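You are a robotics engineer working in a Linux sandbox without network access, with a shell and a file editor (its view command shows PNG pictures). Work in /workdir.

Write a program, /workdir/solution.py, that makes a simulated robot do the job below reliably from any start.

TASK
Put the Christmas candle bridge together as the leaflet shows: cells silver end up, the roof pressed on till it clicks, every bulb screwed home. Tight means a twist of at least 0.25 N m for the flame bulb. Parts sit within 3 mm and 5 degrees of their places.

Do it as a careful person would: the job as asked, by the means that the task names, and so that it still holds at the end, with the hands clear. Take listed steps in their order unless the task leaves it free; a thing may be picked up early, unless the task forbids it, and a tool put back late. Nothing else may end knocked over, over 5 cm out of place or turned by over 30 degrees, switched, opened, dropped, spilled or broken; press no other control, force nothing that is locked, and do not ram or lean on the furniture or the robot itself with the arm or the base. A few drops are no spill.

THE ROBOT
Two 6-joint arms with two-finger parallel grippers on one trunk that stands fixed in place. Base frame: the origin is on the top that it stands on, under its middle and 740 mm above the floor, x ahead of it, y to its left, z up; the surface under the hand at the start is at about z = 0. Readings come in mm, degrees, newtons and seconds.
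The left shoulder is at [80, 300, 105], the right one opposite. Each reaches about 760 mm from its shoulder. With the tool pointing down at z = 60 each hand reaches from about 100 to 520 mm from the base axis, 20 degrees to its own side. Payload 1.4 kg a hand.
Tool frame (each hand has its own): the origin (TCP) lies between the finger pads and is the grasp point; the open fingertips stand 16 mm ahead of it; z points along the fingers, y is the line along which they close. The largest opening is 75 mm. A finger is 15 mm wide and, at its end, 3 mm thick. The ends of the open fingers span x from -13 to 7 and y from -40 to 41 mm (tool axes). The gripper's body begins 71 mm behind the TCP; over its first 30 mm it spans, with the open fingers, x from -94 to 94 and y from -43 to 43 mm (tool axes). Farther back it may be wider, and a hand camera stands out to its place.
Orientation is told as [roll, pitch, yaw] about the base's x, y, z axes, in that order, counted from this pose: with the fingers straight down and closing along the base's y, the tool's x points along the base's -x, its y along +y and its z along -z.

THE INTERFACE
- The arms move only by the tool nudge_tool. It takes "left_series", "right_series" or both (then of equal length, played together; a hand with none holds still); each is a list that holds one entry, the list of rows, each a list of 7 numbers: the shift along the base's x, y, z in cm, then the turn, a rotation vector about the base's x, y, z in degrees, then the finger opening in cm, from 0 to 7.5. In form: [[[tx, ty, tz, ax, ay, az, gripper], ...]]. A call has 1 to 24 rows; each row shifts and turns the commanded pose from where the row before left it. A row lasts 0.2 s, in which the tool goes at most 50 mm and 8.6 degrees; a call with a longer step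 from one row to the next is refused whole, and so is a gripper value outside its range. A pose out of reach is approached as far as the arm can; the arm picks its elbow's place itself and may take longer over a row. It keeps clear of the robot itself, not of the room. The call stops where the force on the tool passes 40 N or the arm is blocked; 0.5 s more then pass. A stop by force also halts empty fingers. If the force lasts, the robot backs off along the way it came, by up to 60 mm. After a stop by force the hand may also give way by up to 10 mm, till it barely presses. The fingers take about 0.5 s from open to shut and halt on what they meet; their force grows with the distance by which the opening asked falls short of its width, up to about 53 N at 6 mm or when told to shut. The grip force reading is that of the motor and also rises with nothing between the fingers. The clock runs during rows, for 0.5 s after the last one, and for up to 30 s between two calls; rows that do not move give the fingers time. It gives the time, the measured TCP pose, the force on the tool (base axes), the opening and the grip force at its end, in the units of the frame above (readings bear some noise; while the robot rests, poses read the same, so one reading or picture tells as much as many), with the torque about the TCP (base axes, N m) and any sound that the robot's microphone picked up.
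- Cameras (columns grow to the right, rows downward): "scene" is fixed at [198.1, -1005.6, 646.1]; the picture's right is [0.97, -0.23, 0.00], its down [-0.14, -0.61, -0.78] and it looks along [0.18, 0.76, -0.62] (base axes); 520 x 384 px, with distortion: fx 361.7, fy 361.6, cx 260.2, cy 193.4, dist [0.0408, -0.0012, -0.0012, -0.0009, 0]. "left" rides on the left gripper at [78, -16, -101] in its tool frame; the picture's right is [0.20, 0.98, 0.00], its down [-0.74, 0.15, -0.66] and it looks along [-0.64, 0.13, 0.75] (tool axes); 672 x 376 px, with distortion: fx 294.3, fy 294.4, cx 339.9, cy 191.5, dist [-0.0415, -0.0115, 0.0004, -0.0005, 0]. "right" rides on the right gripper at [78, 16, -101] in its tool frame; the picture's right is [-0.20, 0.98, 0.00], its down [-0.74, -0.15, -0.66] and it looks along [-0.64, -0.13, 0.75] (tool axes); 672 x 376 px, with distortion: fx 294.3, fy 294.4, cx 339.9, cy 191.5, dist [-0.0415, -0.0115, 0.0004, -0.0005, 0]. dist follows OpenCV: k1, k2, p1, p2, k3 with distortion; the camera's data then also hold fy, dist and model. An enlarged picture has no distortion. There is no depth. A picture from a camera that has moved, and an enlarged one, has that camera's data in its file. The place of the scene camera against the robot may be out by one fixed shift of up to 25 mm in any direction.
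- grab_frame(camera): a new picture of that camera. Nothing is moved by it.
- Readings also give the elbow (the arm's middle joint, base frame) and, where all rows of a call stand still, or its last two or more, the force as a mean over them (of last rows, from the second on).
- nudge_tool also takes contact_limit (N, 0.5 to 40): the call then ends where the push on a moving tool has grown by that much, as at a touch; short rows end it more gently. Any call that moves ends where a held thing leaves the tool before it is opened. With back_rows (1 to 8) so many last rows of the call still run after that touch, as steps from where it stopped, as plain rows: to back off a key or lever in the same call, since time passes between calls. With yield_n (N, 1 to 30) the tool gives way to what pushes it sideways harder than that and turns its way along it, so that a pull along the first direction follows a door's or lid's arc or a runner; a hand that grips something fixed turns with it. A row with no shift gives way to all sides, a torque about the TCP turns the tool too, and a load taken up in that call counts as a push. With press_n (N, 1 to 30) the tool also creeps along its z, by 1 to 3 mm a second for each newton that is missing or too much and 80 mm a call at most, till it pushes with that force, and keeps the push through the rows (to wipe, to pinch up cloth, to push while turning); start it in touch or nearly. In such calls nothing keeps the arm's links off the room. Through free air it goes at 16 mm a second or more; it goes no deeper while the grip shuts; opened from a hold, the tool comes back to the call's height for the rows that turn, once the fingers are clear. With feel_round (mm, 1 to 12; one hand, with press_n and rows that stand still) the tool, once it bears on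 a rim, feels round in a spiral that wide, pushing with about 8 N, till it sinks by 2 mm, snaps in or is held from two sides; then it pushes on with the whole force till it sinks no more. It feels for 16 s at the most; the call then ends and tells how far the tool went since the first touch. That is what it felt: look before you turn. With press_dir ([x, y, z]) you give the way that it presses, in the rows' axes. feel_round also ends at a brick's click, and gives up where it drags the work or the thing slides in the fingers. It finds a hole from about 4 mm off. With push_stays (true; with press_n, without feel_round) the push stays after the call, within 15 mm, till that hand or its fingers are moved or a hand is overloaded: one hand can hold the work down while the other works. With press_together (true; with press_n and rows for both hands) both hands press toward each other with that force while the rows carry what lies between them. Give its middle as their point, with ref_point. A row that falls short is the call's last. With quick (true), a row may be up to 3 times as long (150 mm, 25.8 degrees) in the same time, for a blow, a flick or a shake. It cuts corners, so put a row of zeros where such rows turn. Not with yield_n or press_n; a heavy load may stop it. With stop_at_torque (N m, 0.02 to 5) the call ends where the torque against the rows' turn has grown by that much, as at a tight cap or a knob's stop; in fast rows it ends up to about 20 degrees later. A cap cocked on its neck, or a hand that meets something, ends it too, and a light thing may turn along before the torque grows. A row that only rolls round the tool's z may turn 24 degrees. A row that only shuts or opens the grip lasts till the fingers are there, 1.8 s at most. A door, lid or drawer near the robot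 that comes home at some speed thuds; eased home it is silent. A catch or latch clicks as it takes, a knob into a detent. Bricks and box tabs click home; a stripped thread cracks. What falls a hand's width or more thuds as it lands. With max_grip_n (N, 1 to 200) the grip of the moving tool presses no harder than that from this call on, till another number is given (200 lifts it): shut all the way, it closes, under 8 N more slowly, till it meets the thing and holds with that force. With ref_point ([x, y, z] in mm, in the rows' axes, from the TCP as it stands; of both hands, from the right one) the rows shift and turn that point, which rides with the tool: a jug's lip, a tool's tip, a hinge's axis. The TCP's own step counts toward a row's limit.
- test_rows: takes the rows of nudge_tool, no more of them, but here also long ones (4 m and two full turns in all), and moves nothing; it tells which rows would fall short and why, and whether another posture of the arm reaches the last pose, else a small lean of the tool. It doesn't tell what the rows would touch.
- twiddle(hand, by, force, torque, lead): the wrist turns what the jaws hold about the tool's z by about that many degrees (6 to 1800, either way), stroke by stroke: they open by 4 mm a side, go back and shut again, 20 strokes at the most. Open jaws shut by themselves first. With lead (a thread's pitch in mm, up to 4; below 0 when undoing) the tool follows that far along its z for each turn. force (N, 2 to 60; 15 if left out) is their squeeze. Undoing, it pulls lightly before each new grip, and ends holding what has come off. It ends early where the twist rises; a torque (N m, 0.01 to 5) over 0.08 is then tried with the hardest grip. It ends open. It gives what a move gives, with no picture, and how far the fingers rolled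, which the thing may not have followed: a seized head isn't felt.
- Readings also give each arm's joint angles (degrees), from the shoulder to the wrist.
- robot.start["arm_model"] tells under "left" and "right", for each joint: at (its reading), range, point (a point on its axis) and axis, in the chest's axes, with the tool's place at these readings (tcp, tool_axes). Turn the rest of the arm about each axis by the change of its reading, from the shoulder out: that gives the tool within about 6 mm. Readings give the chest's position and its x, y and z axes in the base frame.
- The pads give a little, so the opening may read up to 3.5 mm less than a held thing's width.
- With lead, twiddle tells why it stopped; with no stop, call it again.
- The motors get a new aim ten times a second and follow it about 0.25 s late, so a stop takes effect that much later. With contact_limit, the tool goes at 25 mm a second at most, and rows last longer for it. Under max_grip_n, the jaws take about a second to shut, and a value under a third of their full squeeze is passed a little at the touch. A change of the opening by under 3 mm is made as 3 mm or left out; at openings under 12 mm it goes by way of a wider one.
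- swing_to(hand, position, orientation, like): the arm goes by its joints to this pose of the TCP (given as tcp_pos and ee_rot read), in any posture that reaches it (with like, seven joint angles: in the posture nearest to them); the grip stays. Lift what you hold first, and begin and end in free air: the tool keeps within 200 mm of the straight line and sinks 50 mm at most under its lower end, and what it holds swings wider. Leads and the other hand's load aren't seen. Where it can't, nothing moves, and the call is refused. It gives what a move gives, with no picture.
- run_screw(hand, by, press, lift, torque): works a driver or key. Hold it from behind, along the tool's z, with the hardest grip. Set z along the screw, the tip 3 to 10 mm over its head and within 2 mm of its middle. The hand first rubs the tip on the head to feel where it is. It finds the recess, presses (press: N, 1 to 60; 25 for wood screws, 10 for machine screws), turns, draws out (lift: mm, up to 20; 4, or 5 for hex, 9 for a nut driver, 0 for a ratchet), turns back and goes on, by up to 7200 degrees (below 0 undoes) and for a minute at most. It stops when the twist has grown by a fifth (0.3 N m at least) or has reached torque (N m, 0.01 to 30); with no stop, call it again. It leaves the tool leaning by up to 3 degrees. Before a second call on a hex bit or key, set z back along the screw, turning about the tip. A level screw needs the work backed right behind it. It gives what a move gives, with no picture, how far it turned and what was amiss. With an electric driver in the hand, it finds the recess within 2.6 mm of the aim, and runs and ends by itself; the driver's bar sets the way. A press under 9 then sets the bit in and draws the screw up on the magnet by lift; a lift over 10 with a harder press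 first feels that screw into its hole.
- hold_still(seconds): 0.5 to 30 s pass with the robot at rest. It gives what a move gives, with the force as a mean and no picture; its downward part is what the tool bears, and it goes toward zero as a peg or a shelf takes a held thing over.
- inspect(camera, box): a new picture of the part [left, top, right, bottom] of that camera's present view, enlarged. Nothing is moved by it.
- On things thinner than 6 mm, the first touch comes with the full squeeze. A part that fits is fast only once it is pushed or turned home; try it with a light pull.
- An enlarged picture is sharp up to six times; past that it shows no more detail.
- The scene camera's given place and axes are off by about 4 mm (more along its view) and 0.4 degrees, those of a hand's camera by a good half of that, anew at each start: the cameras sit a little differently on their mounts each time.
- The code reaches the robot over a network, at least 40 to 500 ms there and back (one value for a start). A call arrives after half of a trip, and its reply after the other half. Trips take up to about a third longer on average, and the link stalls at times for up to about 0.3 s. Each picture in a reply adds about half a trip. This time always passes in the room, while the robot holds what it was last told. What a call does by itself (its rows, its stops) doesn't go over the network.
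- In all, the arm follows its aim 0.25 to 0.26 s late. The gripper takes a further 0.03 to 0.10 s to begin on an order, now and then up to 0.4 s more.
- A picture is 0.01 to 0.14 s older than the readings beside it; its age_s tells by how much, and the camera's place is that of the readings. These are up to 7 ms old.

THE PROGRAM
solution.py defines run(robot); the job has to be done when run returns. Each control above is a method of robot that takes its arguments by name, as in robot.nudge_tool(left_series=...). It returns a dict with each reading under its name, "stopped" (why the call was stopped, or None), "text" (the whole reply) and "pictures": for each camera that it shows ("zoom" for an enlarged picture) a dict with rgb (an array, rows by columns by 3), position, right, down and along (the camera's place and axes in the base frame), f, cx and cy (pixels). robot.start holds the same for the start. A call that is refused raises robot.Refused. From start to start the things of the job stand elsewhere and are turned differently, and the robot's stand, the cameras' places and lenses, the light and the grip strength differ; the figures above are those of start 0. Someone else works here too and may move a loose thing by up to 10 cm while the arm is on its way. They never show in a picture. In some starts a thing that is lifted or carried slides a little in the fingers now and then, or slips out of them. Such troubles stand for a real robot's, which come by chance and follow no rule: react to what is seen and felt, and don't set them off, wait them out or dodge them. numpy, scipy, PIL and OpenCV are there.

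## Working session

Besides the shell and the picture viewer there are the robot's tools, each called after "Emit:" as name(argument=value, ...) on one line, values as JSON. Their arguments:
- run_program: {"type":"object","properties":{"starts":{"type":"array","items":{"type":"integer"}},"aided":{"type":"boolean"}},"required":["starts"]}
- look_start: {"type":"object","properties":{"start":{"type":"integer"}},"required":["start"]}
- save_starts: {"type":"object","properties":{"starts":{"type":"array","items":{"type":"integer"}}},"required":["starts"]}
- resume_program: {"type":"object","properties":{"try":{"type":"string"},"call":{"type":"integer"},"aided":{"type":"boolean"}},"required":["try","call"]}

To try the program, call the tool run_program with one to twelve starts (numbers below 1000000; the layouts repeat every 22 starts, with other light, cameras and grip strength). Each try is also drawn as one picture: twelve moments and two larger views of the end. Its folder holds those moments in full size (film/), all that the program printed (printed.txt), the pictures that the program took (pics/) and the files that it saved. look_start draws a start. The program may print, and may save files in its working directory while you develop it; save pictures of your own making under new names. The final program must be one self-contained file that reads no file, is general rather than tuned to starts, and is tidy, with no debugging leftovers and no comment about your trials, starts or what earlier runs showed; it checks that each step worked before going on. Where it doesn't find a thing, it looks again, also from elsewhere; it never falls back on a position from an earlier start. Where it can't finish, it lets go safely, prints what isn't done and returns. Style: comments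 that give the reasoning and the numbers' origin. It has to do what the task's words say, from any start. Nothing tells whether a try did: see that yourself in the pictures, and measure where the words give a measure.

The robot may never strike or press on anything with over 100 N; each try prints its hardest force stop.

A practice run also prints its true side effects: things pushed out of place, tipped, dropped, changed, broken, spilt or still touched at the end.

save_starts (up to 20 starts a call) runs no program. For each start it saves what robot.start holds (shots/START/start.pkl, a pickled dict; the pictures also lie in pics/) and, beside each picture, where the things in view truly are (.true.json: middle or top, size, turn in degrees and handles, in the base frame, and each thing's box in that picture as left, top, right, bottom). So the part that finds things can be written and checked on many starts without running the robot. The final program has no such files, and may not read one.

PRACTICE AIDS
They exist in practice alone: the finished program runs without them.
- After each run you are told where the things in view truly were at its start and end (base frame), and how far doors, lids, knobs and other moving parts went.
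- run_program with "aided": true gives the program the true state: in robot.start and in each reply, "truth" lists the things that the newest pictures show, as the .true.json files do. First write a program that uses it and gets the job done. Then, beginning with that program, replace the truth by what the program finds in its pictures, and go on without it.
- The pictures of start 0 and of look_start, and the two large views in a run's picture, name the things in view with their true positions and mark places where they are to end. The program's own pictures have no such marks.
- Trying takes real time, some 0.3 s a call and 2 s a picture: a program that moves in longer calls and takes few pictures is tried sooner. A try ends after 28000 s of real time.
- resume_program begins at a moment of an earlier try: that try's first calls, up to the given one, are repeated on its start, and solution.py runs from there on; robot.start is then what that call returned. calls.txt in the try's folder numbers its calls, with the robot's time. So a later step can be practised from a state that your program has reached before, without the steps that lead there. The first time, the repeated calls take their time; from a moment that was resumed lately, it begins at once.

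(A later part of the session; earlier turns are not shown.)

Emit:
run_program(starts=[23,24,34,35,36,37,38,39,40,41,42,43], aided=true)

```text
start 23: the program ran to its end; ended at 157 s after 63 calls; force stops 0; side effects: none; picture: runs/028_start23/film.png
truly, at the start (base frame, mm): drip dish middle [255.0, 120.0, 6.0], turned -81.0 degrees; candle sleeve middle [360.0, -95.0, 22.0], turned -127.0 degrees; drip dish middle [131.0, 151.0, 6.0], turned -84.0 degrees; candle sleeve middle [359.0, 220.0, 31.0], turned -7.0 degrees; drip dish middle [579.0, -99.0, 6.0], turned 53.0 degrees; candle sleeve middle [315.0, 115.0, 31.0], turned -70.0 degrees; drip dish middle [556.0, -3.0, 6.0], turned -81.0 degrees; candle sleeve middle [259.0, 19.0, 31.0], turned 122.0 degrees; drip dish middle [187.0, 81.0, 6.0], turned -23.0 degrees; candle sleeve middle [244.0, 106.0, 43.0], turned 8.0 degrees; green cell middle [197.0, -235.0, 25.0], turned 117.0 degrees; green cell middle [167.0, -486.0, 30.0], turned -96.0 degrees; flame bulb middle [433.0, -703.0, 10.0], turned -25.0 degrees; flame bulb middle [390.0, -809.0, 10.0], turned 150.0 degrees; flame bulb middle [426.0, -615.0, 10.0], turned -91.0 degrees; flame bulb middle [236.0, -715.0, 10.0], turned 36.0 degrees
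truly, at the end (base frame, mm): drip dish middle [255.0, 120.0, 6.0], turned -81.0 degrees; candle sleeve middle [360.0, -95.0, 22.0], turned -127.0 degrees; drip dish middle [131.0, 151.0, 6.0], turned -84.0 degrees; candle sleeve middle [359.0, 220.0, 31.0], turned -7.0 degrees; drip dish middle [579.0, -99.0, 6.0], turned 53.0 degrees; candle sleeve middle [315.0, 115.0, 31.0], turned -70.0 degrees; drip dish middle [556.0, -3.0, 6.0], turned -81.0 degrees; candle sleeve middle [259.0, 19.0, 31.0], turned 122.0 degrees; drip dish middle [187.0, 81.0, 6.0], turned -23.0 degrees; candle sleeve middle [244.0, 106.0, 43.0], turned 8.0 degrees; green cell middle [197.0, -235.0, 25.0], turned 117.0 degrees; green cell middle [167.0, -486.0, 30.0], turned -96.0 degrees; flame bulb middle [433.0, -703.0, 10.0], turned -25.0 degrees; flame bulb middle [390.0, -809.0, 10.0], turned 150.0 degrees; flame bulb middle [426.0, -615.0, 10.0], turned -91.0 degrees; flame bulb middle [236.0, -715.0, 10.0], turned 36.0 degrees
cell:2 roof:1 dish:5 sleeve:5 bulb:5 bulb strip:1 peg strip:1 cell block:1 calls 63

start 24: the program ran to its end; ended at 133 s after 60 calls; force stops 0; side effects: none; picture: runs/028_start24/film.png
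truly, at the start (base frame, mm): drip dish middle [287.0, 371.0, 6.0], turned -163.0 degrees; candle sleeve middle [328.0, 340.0, 10.0], turned 55.0 degrees; drip dish middle [453.0, 471.0, 6.0], turned -10.0 degrees; candle sleeve middle [278.0, 430.0, 31.0], turned -17.0 degrees; drip dish middle [270.0, 239.0, 6.0], turned 39.0 degrees; candle sleeve middle [449.0, 378.0, 31.0], turned 68.0 degrees; drip dish middle [232.0, -13.0, 6.0], turned 107.0 degrees; drip dish middle [119.0, -74.0, 6.0], turned 53.0 degrees; candle sleeve middle [192.0, 313.0, 31.0], turned -11.0 degrees; green cell middle [285.0, 51.0, 25.0], turned 78.0 degrees; green cell middle [329.0, -492.0, 25.0], turned -5.0 degrees; flame bulb middle [269.0, -270.0, 10.0], turned -149.0 degrees; flame bulb middle [349.0, -396.0, 10.0], turned -1.0 degrees; flame bulb middle [411.0, -519.0, 10.0], turned -66.0 degrees; flame bulb middle [202.0, -328.0, 10.0], turned -7.0 degrees; cottage roof middle [476.0, -309.0, 21.0], turned -42.0 degrees
truly, at the end (base frame, mm): drip dish middle [287.0, 371.0, 6.0], turned -163.0 degrees; candle sleeve middle [328.0, 340.0, 10.0], turned 55.0 degrees; drip dish middle [453.0, 471.0, 6.0], turned -10.0 degrees; candle sleeve middle [278.0, 430.0, 31.0], turned -17.0 degrees; drip dish middle [270.0, 239.0, 6.0], turned 39.0 degrees; candle sleeve middle [449.0, 378.0, 31.0], turned 68.0 degrees; drip dish middle [232.0, -13.0, 6.0], turned 107.0 degrees; candle sleeve middle [174.0, 466.0, 31.0], turned -6.0 degrees; drip dish middle [119.0, -74.0, 6.0], turned 53.0 degrees; candle sleeve middle [192.0, 313.0, 31.0], turned -11.0 degrees; green cell middle [329.0, -492.0, 25.0], turned -5.0 degrees; flame bulb middle [269.0, -270.0, 10.0], turned -149.0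 degrees; flame bulb middle [349.0, -396.0, 10.0], turned -1.0 degrees; flame bulb middle [411.0, -519.0, 10.0], turned -66.0 degrees; flame bulb middle [229.0, -248.0, 10.0], turned 7.0 degrees; flame bulb middle [202.0, -328.0, 10.0], turned -7.0 degrees
cell:2 roof:1 dish:5 sleeve:5 bulb:5 bulb strip:1 peg strip:1 cell block:1 calls 60

start 34: the program ran to its end; ended at 118 s after 50 calls; force stops 0; side effects: none; picture: runs/028_start34/film.png
truly, at the start (base frame, mm): drip dish middle [499.0, 310.0, 6.0], turned -133.0 degrees; candle sleeve middle [332.0, 181.0, 31.0], turned -169.0 degrees; drip dish middle [158.0, 64.0, 6.0], turned 21.0 degrees; candle sleeve middle [320.0, 400.0, 31.0], turned -101.0 degrees; drip dish middle [255.0, 61.0, 6.0], turned -110.0 degrees; candle sleeve middle [228.0, 293.0, 31.0], turned -63.0 degrees; drip dish middle [82.0, 169.0, 6.0], turned -144.0 degrees; candle sleeve middle [327.0, 355.0, 10.0], turned 90.0 degrees; drip dish middle [209.0, -119.0, 6.0], turned 167.0 degrees; candle sleeve middle [370.0, 245.0, 43.0], turned -37.0 degrees; green cell middle [247.0, -204.0, 25.0], turned -133.0 degrees; green cell middle [189.0, -312.0, 25.0], turned -136.0 degrees; flame bulb middle [338.0, -611.0, 10.0], turned -89.0 degrees; flame bulb middle [433.0, -611.0, 10.0], turned 155.0 degrees; flame bulb middle [483.0, -409.0, 10.0], turned 142.0 degrees; flame bulb middle [340.0, -359.0, 10.0], turned 55.0 degrees
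truly, at the end (base frame, mm): drip dish middle [158.0, 64.0, 6.0], turned 21.0 degrees; candle sleeve middle [320.0, 400.0, 31.0], turned -101.0 degrees; drip dish middle [255.0, 61.0, 6.0], turned -110.0 degrees; candle sleeve middle [228.0, 293.0, 31.0], turned -63.0 degrees; drip dish middle [82.0, 169.0, 6.0], turned -144.0 degrees; candle sleeve middle [327.0, 355.0, 10.0], turned 90.0 degrees; drip dish middle [209.0, -119.0, 6.0], turned 167.0 degrees; green cell middle [247.0, -204.0, 25.0], turned -133.0 degrees; green cell middle [189.0, -312.0, 25.0], turned -136.0 degrees; flame bulb middle [338.0, -611.0, 10.0], turned -89.0 degrees; flame bulb middle [433.0, -611.0, 10.0], turned 155.0 degrees; flame bulb middle [340.0, -359.0, 10.0], turned 55.0 degrees; cottage roof middle [240.0, -387.0, 21.0], turned 97.0 degrees; cell holder middle [255.0, -280.0, 11.0], turned -90.0 degrees; bulb holder middle [390.0, -445.0, 9.0], turned -90.0 degrees; bridge base middle [376.0, -100.0, 77.0], turned -90.0 degrees
cell:2 roof:1 dish:5 sleeve:5 bulb:5 bulb strip:1 peg strip:1 cell block:1 calls 50

start 35: the program ran to its end; ended at 128 s after 50 calls; force stops 0; side effects: none; picture: runs/028_start35/film.png
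truly, at the start (base frame, mm): drip dish middle [286.0, 222.0, 6.0], turned -165.0 degrees; candle sleeve middle [437.0, 329.0, 31.0], turned -153.0 degrees; drip dish middle [478.0, 341.0, 6.0], turned 158.0 degrees; candle sleeve middle [488.0, -27.0, 31.0], turned -12.0 degrees; drip dish middle [202.0, 72.0, 6.0], turned -54.0 degrees; candle sleeve middle [376.0, 314.0, 10.0], turned 65.0 degrees; drip dish middle [518.0, -142.0, 6.0], turned 126.0 degrees; candle sleeve middle [191.0, 111.0, 10.0], turned -92.0 degrees; drip dish middle [189.0, -4.0, 6.0], turned -1.0 degrees; candle sleeve middle [330.0, 146.0, 10.0], turned -98.0 degrees; green cell middle [225.0, -225.0, 25.0], turned -178.0 degrees; green cell middle [216.0, -479.0, 25.0], turned -22.0 degrees; flame bulb middle [467.0, -684.0, 10.0], turned 53.0 degrees; flame bulb middle [356.0, -580.0, 10.0], turned -93.0 degrees; flame bulb middle [453.0, -552.0, 10.0], turned 170.0 degrees; flame bulb middle [209.0, -547.0, 10.0], turned 136.0 degrees
truly, at the end (base frame, mm): drip dish middle [286.0, 222.0, 6.0], turned -165.0 degrees; candle sleeve middle [437.0, 329.0, 31.0], turned -153.0 degrees; drip dish middle [478.0, 341.0, 6.0], turned 158.0 degrees; candle sleeve middle [488.0, -27.0, 31.0], turned -12.0 degrees; drip dish middle [202.0, 72.0, 6.0], turned -54.0 degrees; candle sleeve middle [376.0, 314.0, 10.0], turned 65.0 degrees; drip dish middle [518.0, -142.0, 6.0], turned 126.0 degrees; candle sleeve middle [191.0, 111.0, 10.0], turned -92.0 degrees; candle sleeve middle [330.0, 146.0, 10.0], turned -98.0 degrees; green cell middle [225.0, -225.0, 25.0], turned -178.0 degrees; green cell middle [216.0, -479.0, 25.0], turned -22.0 degrees; flame bulb middle [467.0, -684.0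, 10.0], turned 53.0 degrees; flame bulb middle [356.0, -580.0, 10.0], turned -93.0 degrees; flame bulb middle [453.0, -552.0, 10.0], turned 170.0 degrees; flame bulb middle [209.0, -547.0, 10.0], turned 136.0 degrees; flame bulb middle [447.0, -601.0, 10.0], turned -76.0 degrees
cell:2 roof:1 dish:5 sleeve:5 bulb:5 bulb strip:0 peg strip:2 cell block:1 calls 50

start 36: the program ran to its end; ended at 195 s after 80 calls; force stops 0; side effects: none; picture: runs/028_start36/film.png
truly, at the start (base frame, mm): drip dish middle [174.0, 113.0, 6.0], turned 147.0 degrees; candle sleeve middle [205.0, 371.0, 31.0], turned -154.0 degrees; drip dish middle [220.0, 504.0, 6.0], turned 84.0 degrees; candle sleeve middle [252.0, 345.0, 31.0], turned -51.0 degrees; drip dish middle [156.0, -30.0, 6.0], turned -174.0 degrees; candle sleeve middle [478.0, 209.0, 31.0], turned 107.0 degrees; drip dish middle [223.0, -92.0, 6.0], turned 85.0 degrees; candle sleeve middle [287.0, 59.0, 10.0], turned -149.0 degrees; drip dish middle [261.0, 103.0, 6.0], turned -118.0 degrees; candle sleeve middle [307.0, 419.0, 31.0], turned 173.0 degrees; green cell middle [282.0, 35.0, 25.0], turned -174.0 degrees; green cell middle [241.0, -42.0, 25.0], turned -22.0 degrees; flame bulb middle [468.0, -133.0, 10.0], turned 21.0 degrees; flame bulb middle [485.0, -292.0, 10.0], turned -57.0 degrees; flame bulb middle [461.0, -447.0, 10.0], turned 158.0 degrees; flame bulb middle [359.0, -534.0, 10.0], turned -114.0 degrees
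truly, at the end (base frame, mm): drip dish middle [174.0, 113.0, 6.0], turned 147.0 degrees; candle sleeve middle [205.0, 371.0, 31.0], turned -154.0 degrees; drip dish middle [220.0, 504.0, 6.0], turned 84.0 degrees; candle sleeve middle [252.0, 345.0, 31.0], turned -51.0 degrees; drip dish middle [156.0, -30.0, 6.0], turned -174.0 degrees; candle sleeve middle [478.0, 209.0, 31.0], turned 107.0 degrees; drip dish middle [223.0, -92.0, 6.0], turned 85.0 degrees; candle sleeve middle [287.0, 59.0, 10.0], turned -149.0 degrees; drip dish middle [261.0, 103.0, 6.0], turned -118.0 degrees; candle sleeve middle [307.0, 419.0, 31.0], turned 173.0 degrees; green cell middle [282.0, 35.0, 25.0], turned -174.0 degrees; green cell middle [241.0, -42.0, 25.0], turned -22.0 degrees; flame bulb middle [172.0, -219.0, 10.0], turned 123.0 degrees; flame bulb middle [461.0, -447.0, 10.0], turned 158.0 degrees; flame bulb middle [359.0, -534.0, 10.0], turned -114.0 degrees; cottage roof middle [274.0, -367.0, 21.0], turned -8.0 degrees
cell:2 roof:1 dish:5 sleeve:5 bulb:5 bulb strip:1 peg strip:1 cell block:1 calls 80

start 37: the program ran to its end; ended at 99 s after 49 calls; force stops 0; side effects: none; picture: runs/028_start37/film.png
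truly, at the start (base frame, mm): drip dish middle [218.0, 151.0, 6.0], turned -120.0 degrees; candle sleeve middle [194.0, -51.0, 31.0], turned -60.0 degrees; drip dish middle [591.0, 57.0, 6.0], turned -160.0 degrees; candle sleeve middle [191.0, -103.0, 31.0], turned 13.0 degrees; drip dish middle [254.0, -297.0, 6.0], turned -141.0 degrees; candle sleeve middle [377.0, 237.0, 31.0], turned 59.0 degrees; drip dish middle [117.0, -72.0, 6.0], turned 23.0 degrees; candle sleeve middle [480.0, -243.0, 31.0], turned -20.0 degrees; drip dish middle [531.0, -40.0, 6.0], turned 86.0 degrees; candle sleeve middle [278.0, 53.0, 31.0], turned 71.0 degrees; green cell middle [194.0, -270.0, 25.0], turned 64.0 degrees; green cell middle [249.0, -557.0, 25.0], turned -69.0 degrees; flame bulb middle [468.0, -759.0, 10.0], turned -1.0 degrees; flame bulb middle [231.0, -713.0, 10.0], turned 106.0 degrees; flame bulb middle [360.0, -802.0, 10.0], turned -106.0 degrees; flame bulb middle [423.0, -817.0, 10.0], turned 128.0 degrees
truly, at the end (base frame, mm): drip dish middle [218.0, 151.0, 6.0], turned -120.0 degrees; candle sleeve middle [194.0, -51.0, 31.0], turned -60.0 degrees; drip dish middle [591.0, 57.0, 6.0], turned -160.0 degrees; candle sleeve middle [191.0, -103.0, 31.0], turned 13.0 degrees; drip dish middle [254.0, -297.0, 6.0], turned -141.0 degrees; candle sleeve middle [377.0, 237.0, 31.0], turned 59.0 degrees; drip dish middle [117.0, -72.0, 6.0], turned 23.0 degrees; candle sleeve middle [480.0, -243.0, 31.0], turned -20.0 degrees; drip dish middle [531.0, -40.0, 6.0], turned 86.0 degrees; candle sleeve middle [278.0, 53.0, 31.0], turned 71.0 degrees; green cell middle [194.0, -270.0, 25.0], turned 64.0 degrees; green cell middle [249.0, -557.0, 25.0],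 turned -69.0 degrees; flame bulb middle [468.0, -759.0, 10.0], turned -1.0 degrees; flame bulb middle [231.0, -713.0, 10.0], turned 106.0 degrees; flame bulb middle [360.0, -802.0, 10.0], turned -106.0 degrees; flame bulb middle [423.0, -817.0, 10.0], turned 128.0 degrees
cell:2 roof:1 dish:5 sleeve:5 bulb:5 bulb strip:1 peg strip:1 cell block:1 calls 49

start 38: the program ran to its end; ended at 102 s after 52 calls; force stops 0; side effects: none; picture: runs/028_start38/film.png
truly, at the start (base frame, mm): drip dish middle [240.0, 411.0, 6.0], turned 114.0 degrees; candle sleeve middle [176.0, 257.0, 31.0], turned 26.0 degrees; drip dish middle [189.0, 198.0, 6.0], turned -159.0 degrees; candle sleeve middle [344.0, 537.0, 31.0], turned -110.0 degrees; drip dish middle [221.0, 335.0, 6.0], turned 9.0 degrees; candle sleeve middle [485.0, 408.0, 31.0], turned 107.0 degrees; drip dish middle [193.0, 120.0, 6.0], turned -81.0 degrees; candle sleeve middle [166.0, 339.0, 31.0], turned 94.0 degrees; candle sleeve middle [216.0, 79.0, 31.0], turned 152.0 degrees; green cell middle [326.0, -325.0, 25.0], turned 151.0 degrees; flame bulb middle [337.0, -251.0, 10.0], turned 37.0 degrees; flame bulb middle [363.0, -497.0, 10.0], turned 114.0 degrees; flame bulb middle [247.0, -410.0, 10.0], turned -128.0 degrees; flame bulb middle [476.0, -264.0, 10.0], turned 121.0 degrees; flame bulb middle [440.0, -522.0, 10.0], turned 155.0 degrees; cottage roof middle [467.0, -335.0, 21.0], turned -130.0 degrees
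truly, at the end (base frame, mm): drip dish middle [240.0, 411.0, 6.0], turned 114.0 degrees; candle sleeve middle [176.0, 257.0, 31.0], turned 26.0 degrees; drip dish middle [189.0, 198.0, 6.0], turned -159.0 degrees; candle sleeve middle [344.0, 537.0, 31.0], turned -110.0 degrees; drip dish middle [221.0, 335.0, 6.0], turned 9.0 degrees; candle sleeve middle [485.0, 408.0, 31.0], turned 107.0 degrees; drip dish middle [193.0, 120.0, 6.0], turned -81.0 degrees; candle sleeve middle [166.0, 339.0, 31.0], turned 94.0 degrees; candle sleeve middle [216.0, 79.0, 31.0], turned 152.0 degrees; green cell middle [326.0, -325.0, 25.0], turned 151.0 degrees; flame bulb middle [337.0, -251.0, 10.0], turned 37.0 degrees; flame bulb middle [363.0, -497.0, 10.0], turned 114.0 degrees; flame bulb middle [247.0, -410.0, 10.0], turned -128.0 degrees; flame bulb middle [476.0, -264.0, 10.0], turned 121.0 degrees; flame bulb middle [440.0, -522.0, 10.0], turned 155.0 degrees; cottage roof middle [467.0, -335.0, 21.0], turned -130.0 degrees
cell:2 roof:1 dish:5 sleeve:5 bulb:5 bulb strip:1 peg strip:0 cell block:1 calls 52

start 39: the program ran to its end; ended at 241 s after 118 calls; force stops 0; side effects: none; picture: runs/028_start39/film.png
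truly, at the start (base frame, mm): drip dish middle [140.0, 239.0, 6.0], turned 38.0 degrees; candle sleeve middle [108.0, 203.0, 31.0], turned -1.0 degrees; drip dish middle [267.0, 250.0, 6.0], turned 63.0 degrees; candle sleeve middle [268.0, -21.0, 31.0], turned 130.0 degrees; drip dish middle [246.0, -205.0, 6.0], turned 41.0 degrees; candle sleeve middle [78.0, -28.0, 10.0], turned -106.0 degrees; drip dish middle [122.0, 49.0, 6.0], turned 117.0 degrees; candle sleeve middle [475.0, 90.0, 31.0], turned -50.0 degrees; drip dish middle [252.0, -86.0, 6.0], turned 134.0 degrees; candle sleeve middle [338.0, 135.0, 31.0], turned 65.0 degrees; green cell middle [514.0, -192.0, 25.0], turned -143.0 degrees; green cell middle [248.0, -333.0, 30.0], turned -109.0 degrees; flame bulb middle [290.0, -651.0, 10.0], turned 64.0 degrees; flame bulb middle [363.0, -670.0, 10.0], turned -69.0 degrees; flame bulb middle [354.0, -489.0, 10.0], turned 89.0 degrees; flame bulb middle [422.0, -713.0, 10.0], turned -12.0 degrees
truly, at the end (base frame, mm): drip dish middle [140.0, 239.0, 6.0], turned 38.0 degrees; candle sleeve middle [108.0, 203.0, 31.0], turned -1.0 degrees; drip dish middle [267.0, 250.0, 6.0], turned 63.0 degrees; candle sleeve middle [268.0, -21.0, 31.0], turned 130.0 degrees; drip dish middle [246.0, -205.0, 6.0], turned 41.0 degrees; candle sleeve middle [78.0, -28.0, 10.0], turned -106.0 degrees; drip dish middle [122.0, 49.0, 6.0], turned 117.0 degrees; candle sleeve middle [475.0, 90.0, 31.0], turned -50.0 degrees; drip dish middle [252.0, -86.0, 6.0], turned 134.0 degrees; candle sleeve middle [338.0, 135.0, 31.0], turned 65.0 degrees; green cell middle [248.0, -333.0, 30.0], turned -109.0 degrees; flame bulb middle [363.0, -670.0, 10.0], turned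 -69.0 degrees; flame bulb middle [191.0, -413.0, 10.0], turned -8.0 degrees; flame bulb middle [422.0, -713.0, 10.0], turned -12.0 degrees; sleeve holder middle [390.0, 145.0, 17.0], turned -90.0 degrees; bridge base middle [376.0, -208.0, 77.0], turned -90.0 degrees
cell:2 roof:1 dish:5 sleeve:5 bulb:5 bulb strip:1 peg strip:1 cell block:1 calls 118

start 40: the program ran to its end; ended at 116 s after 50 calls; force stops 0; side effects: none; picture: runs/028_start40/film.png
truly, at the start (base frame, mm): drip dish middle [471.0, 461.0, 6.0], turned -176.0 degrees; candle sleeve middle [332.0, 477.0, 31.0], turned -113.0 degrees; drip dish middle [124.0, 434.0, 6.0], turned 170.0 degrees; candle sleeve middle [475.0, 222.0, 31.0], turned 41.0 degrees; drip dish middle [226.0, 557.0, 6.0], turned -175.0 degrees; candle sleeve middle [264.0, 615.0, 31.0], turned -54.0 degrees; drip dish middle [582.0, 294.0, 6.0], turned -172.0 degrees; candle sleeve middle [446.0, 605.0, 10.0], turned 99.0 degrees; drip dish middle [249.0, 253.0, 6.0], turned 166.0 degrees; candle sleeve middle [238.0, 299.0, 31.0], turned -17.0 degrees; green cell middle [145.0, 272.0, 25.0], turned 28.0 degrees; green cell middle [131.0, -68.0, 25.0], turned -136.0 degrees; flame bulb middle [412.0, -395.0, 10.0], turned -35.0 degrees; flame bulb middle [325.0, -183.0, 10.0], turned -95.0 degrees; flame bulb middle [185.0, -208.0, 10.0], turned 122.0 degrees; flame bulb middle [437.0, -267.0, 10.0], turned -104.0 degrees
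truly, at the end (base frame, mm): drip dish middle [471.0, 461.0, 6.0], turned -176.0 degrees; candle sleeve middle [332.0, 477.0, 31.0], turned -113.0 degrees; candle sleeve middle [475.0, 222.0, 31.0], turned 41.0 degrees; drip dish middle [226.0, 557.0, 6.0], turned -175.0 degrees; candle sleeve middle [264.0, 615.0, 31.0], turned -54.0 degrees; drip dish middle [582.0, 294.0, 6.0], turned -172.0 degrees; candle sleeve middle [446.0, 605.0, 10.0], turned 99.0 degrees; drip dish middle [249.0, 253.0, 6.0], turned 166.0 degrees; candle sleeve middle [238.0, 299.0, 31.0], turned -17.0 degrees; green cell middle [145.0, 272.0, 25.0], turned 28.0 degrees; green cell middle [131.0, -68.0, 25.0], turned -136.0 degrees; flame bulb middle [412.0, -395.0, 10.0], turned -35.0 degrees; flame bulb middle [325.0, -183.0, 10.0], turned -95.0 degrees; flame bulb middle [185.0, -208.0, 10.0], turned 122.0 degrees; flame bulb middle [437.0, -267.0, 10.0], turned -104.0 degrees; flame bulb middle [430.0, -338.0, 10.0], turned -119.0 degrees
cell:2 roof:1 dish:5 sleeve:5 bulb:5 bulb strip:1 peg strip:1 cell block:1 calls 50

start 41: the program ran to its end; ended at 117 s after 56 calls; force stops 0; side effects: none; picture: runs/028_start41/film.png
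truly, at the start (base frame, mm): drip dish middle [546.0, 241.0, 6.0], turned 90.0 degrees; candle sleeve middle [475.0, 176.0, 31.0], turned -51.0 degrees; drip dish middle [263.0, 270.0, 6.0], turned 79.0 degrees; candle sleeve middle [439.0, 520.0, 31.0], turned 89.0 degrees; drip dish middle [309.0, 465.0, 6.0], turned 66.0 degrees; candle sleeve middle [342.0, 312.0, 31.0], turned 72.0 degrees; drip dish middle [273.0, 362.0, 6.0], turned 27.0 degrees; candle sleeve middle [328.0, 263.0, 10.0], turned 90.0 degrees; drip dish middle [529.0, 21.0, 6.0], turned -60.0 degrees; candle sleeve middle [242.0, -54.0, 31.0], turned 108.0 degrees; green cell middle [200.0, -53.0, 25.0], turned -48.0 degrees; green cell middle [518.0, -252.0, 25.0], turned -94.0 degrees; flame bulb middle [464.0, -395.0, 10.0], turned 10.0 degrees; flame bulb middle [483.0, -106.0, 10.0], turned 11.0 degrees; flame bulb middle [413.0, -386.0, 36.0], turned 136.0 degrees; flame bulb middle [395.0, -507.0, 10.0], turned -54.0 degrees
truly, at the end (base frame, mm): drip dish middle [546.0, 241.0, 6.0], turned 90.0 degrees; candle sleeve middle [475.0, 176.0, 31.0], turned -51.0 degrees; drip dish middle [263.0, 270.0, 6.0], turned 79.0 degrees; candle sleeve middle [439.0, 520.0, 31.0], turned 89.0 degrees; drip dish middle [309.0, 465.0, 6.0], turned 66.0 degrees; candle sleeve middle [342.0, 312.0, 31.0], turned 72.0 degrees; drip dish middle [273.0, 362.0, 6.0], turned 27.0 degrees; candle sleeve middle [328.0, 263.0, 10.0], turned 90.0 degrees; drip dish middle [529.0, 21.0, 6.0], turned -60.0 degrees; candle sleeve middle [242.0, -54.0, 31.0], turned 108.0 degrees; green cell middle [200.0, -53.0, 25.0], turned -48.0 degrees; green cell middle [518.0, -252.0, 25.0], turned -94.0 degrees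; flame bulb middle [464.0, -395.0, 10.0], turned 10.0 degrees; flame bulb middle [483.0, -106.0, 10.0], turned 11.0 degrees; flame bulb middle [413.0, -386.0, 36.0], turned 136.0 degrees; flame bulb middle [395.0, -507.0, 10.0], turned -54.0 degrees
cell:2 roof:1 dish:5 sleeve:5 bulb:5 bulb strip:1 peg strip:1 cell block:1 calls 56

start 42: the program ran to its end; ended at 244 s after 103 calls; force stops 0; side effects: none; picture: runs/028_start42/film.png
truly, at the start (base frame, mm): drip dish middle [135.0, 219.0, 6.0], turned 105.0 degrees; candle sleeve middle [13.0, -134.0, 31.0], turned -47.0 degrees; drip dish middle [208.0, -275.0, 6.0], turned -172.0 degrees; drip dish middle [138.0, -125.0, 6.0], turned -125.0 degrees; candle sleeve middle [15.0, 105.0, 31.0], turned 41.0 degrees; drip dish middle [311.0, 178.0, 6.0], turned -83.0 degrees; candle sleeve middle [107.0, -42.0, 31.0], turned 69.0 degrees; drip dish middle [320.0, -300.0, 6.0], turned 130.0 degrees; candle sleeve middle [105.0, -189.0, 31.0], turned 59.0 degrees; green cell middle [163.0, -347.0, 25.0], turned 126.0 degrees; green cell middle [386.0, -492.0, 25.0], turned 109.0 degrees; flame bulb middle [700.0, -601.0, 10.0], turned -162.0 degrees; flame bulb middle [538.0, -408.0, 10.0], turned 147.0 degrees; flame bulb middle [355.0, -339.0, 10.0], turned -61.0 degrees; flame bulb middle [725.0, -402.0, 10.0], turned 152.0 degrees; flame bulb middle [638.0, -363.0, 10.0], turned 134.0 degrees
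truly, at the end (base frame, mm): drip dish middle [135.0, 219.0, 6.0], turned 105.0 degrees; candle sleeve middle [13.0, -134.0, 31.0], turned -47.0 degrees; drip dish middle [208.0, -275.0, 6.0], turned -172.0 degrees; candle sleeve middle [-45.0, 62.0, 31.0], turned -18.0 degrees; drip dish middle [138.0, -125.0, 6.0], turned -125.0 degrees; candle sleeve middle [15.0, 105.0, 31.0], turned 41.0 degrees; drip dish middle [311.0, 178.0, 6.0], turned -83.0 degrees; candle sleeve middle [107.0, -42.0, 31.0], turned 69.0 degrees; drip dish middle [320.0, -300.0, 6.0], turned 130.0 degrees; candle sleeve middle [105.0, -189.0, 31.0], turned 59.0 degrees; green cell middle [163.0, -347.0, 25.0], turned 126.0 degrees; green cell middle [386.0, -492.0, 25.0], turned 109.0 degrees; flame bulb middle [700.0, -601.0, 10.0], turned -162.0 degrees; flame bulb middle [538.0, -408.0, 10.0], turned 147.0 degrees; flame bulb middle [355.0, -339.0, 10.0], turned -61.0 degrees; flame bulb middle [725.0, -402.0, 10.0], turned 152.0 degrees
cell:2 roof:1 dish:5 sleeve:5 bulb:5 bulb strip:1 peg strip:1 cell block:1 calls 103

start 43: the program ran to its end; ended at 92 s after 46 calls; force stops 0; side effects: none; picture: runs/028_start43/film.png
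truly, at the start (base frame, mm): drip dish middle [336.0, 273.0, 6.0], turned 135.0 degrees; candle sleeve middle [437.0, 62.0, 31.0], turned -174.0 degrees; drip dish middle [551.0, -107.0, 6.0], turned -115.0 degrees; candle sleeve middle [303.0, 17.0, 31.0], turned -87.0 degrees; drip dish middle [72.0, -101.0, 6.0], turned 94.0 degrees; candle sleeve middle [293.0, 75.0, 31.0], turned 38.0 degrees; drip dish middle [150.0, 85.0, 6.0], turned 15.0 degrees; candle sleeve middle [478.0, -304.0, 31.0], turned 113.0 degrees; drip dish middle [490.0, -366.0, 6.0], turned -65.0 degrees; candle sleeve middle [481.0, 65.0, 43.0], turned -5.0 degrees; green cell middle [204.0, -149.0, 25.0], turned 137.0 degrees; green cell middle [155.0, -456.0, 25.0], turned 77.0 degrees; flame bulb middle [328.0, -542.0, 10.0], turned 67.0 degrees; flame bulb middle [193.0, -538.0, 10.0], turned 105.0 degrees; flame bulb middle [453.0, -694.0, 10.0], turned 60.0 degrees; flame bulb middle [218.0, -618.0, 10.0], turned 128.0 degrees
truly, at the end (base frame, mm): drip dish middle [336.0, 273.0, 6.0], turned 135.0 degrees; candle sleeve middle [437.0, 62.0, 31.0], turned -174.0 degrees; drip dish middle [551.0, -107.0, 6.0], turned -115.0 degrees; candle sleeve middle [303.0, 17.0, 31.0], turned -87.0 degrees; drip dish middle [72.0, -101.0, 6.0], turned 94.0 degrees; candle sleeve middle [293.0, 75.0, 31.0], turned 38.0 degrees; drip dish middle [150.0, 85.0, 6.0], turned 15.0 degrees; candle sleeve middle [478.0, -304.0, 31.0], turned 113.0 degrees; drip dish middle [490.0, -366.0, 6.0], turned -65.0 degrees; candle sleeve middle [481.0, 65.0, 43.0], turned -5.0 degrees; green cell middle [204.0, -149.0, 25.0], turned 137.0 degrees; green cell middle [155.0, -456.0, 25.0], turned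 77.0 degrees; flame bulb middle [328.0, -542.0, 10.0], turned 67.0 degrees; flame bulb middle [193.0, -538.0, 10.0], turned 105.0 degrees; flame bulb middle [453.0, -694.0, 10.0], turned 60.0 degrees; flame bulb middle [218.0, -618.0, 10.0], turned 128.0 degrees
cell:2 roof:1 dish:5 sleeve:5 bulb:5 bulb strip:1 peg strip:0 cell block:1 calls 46
```

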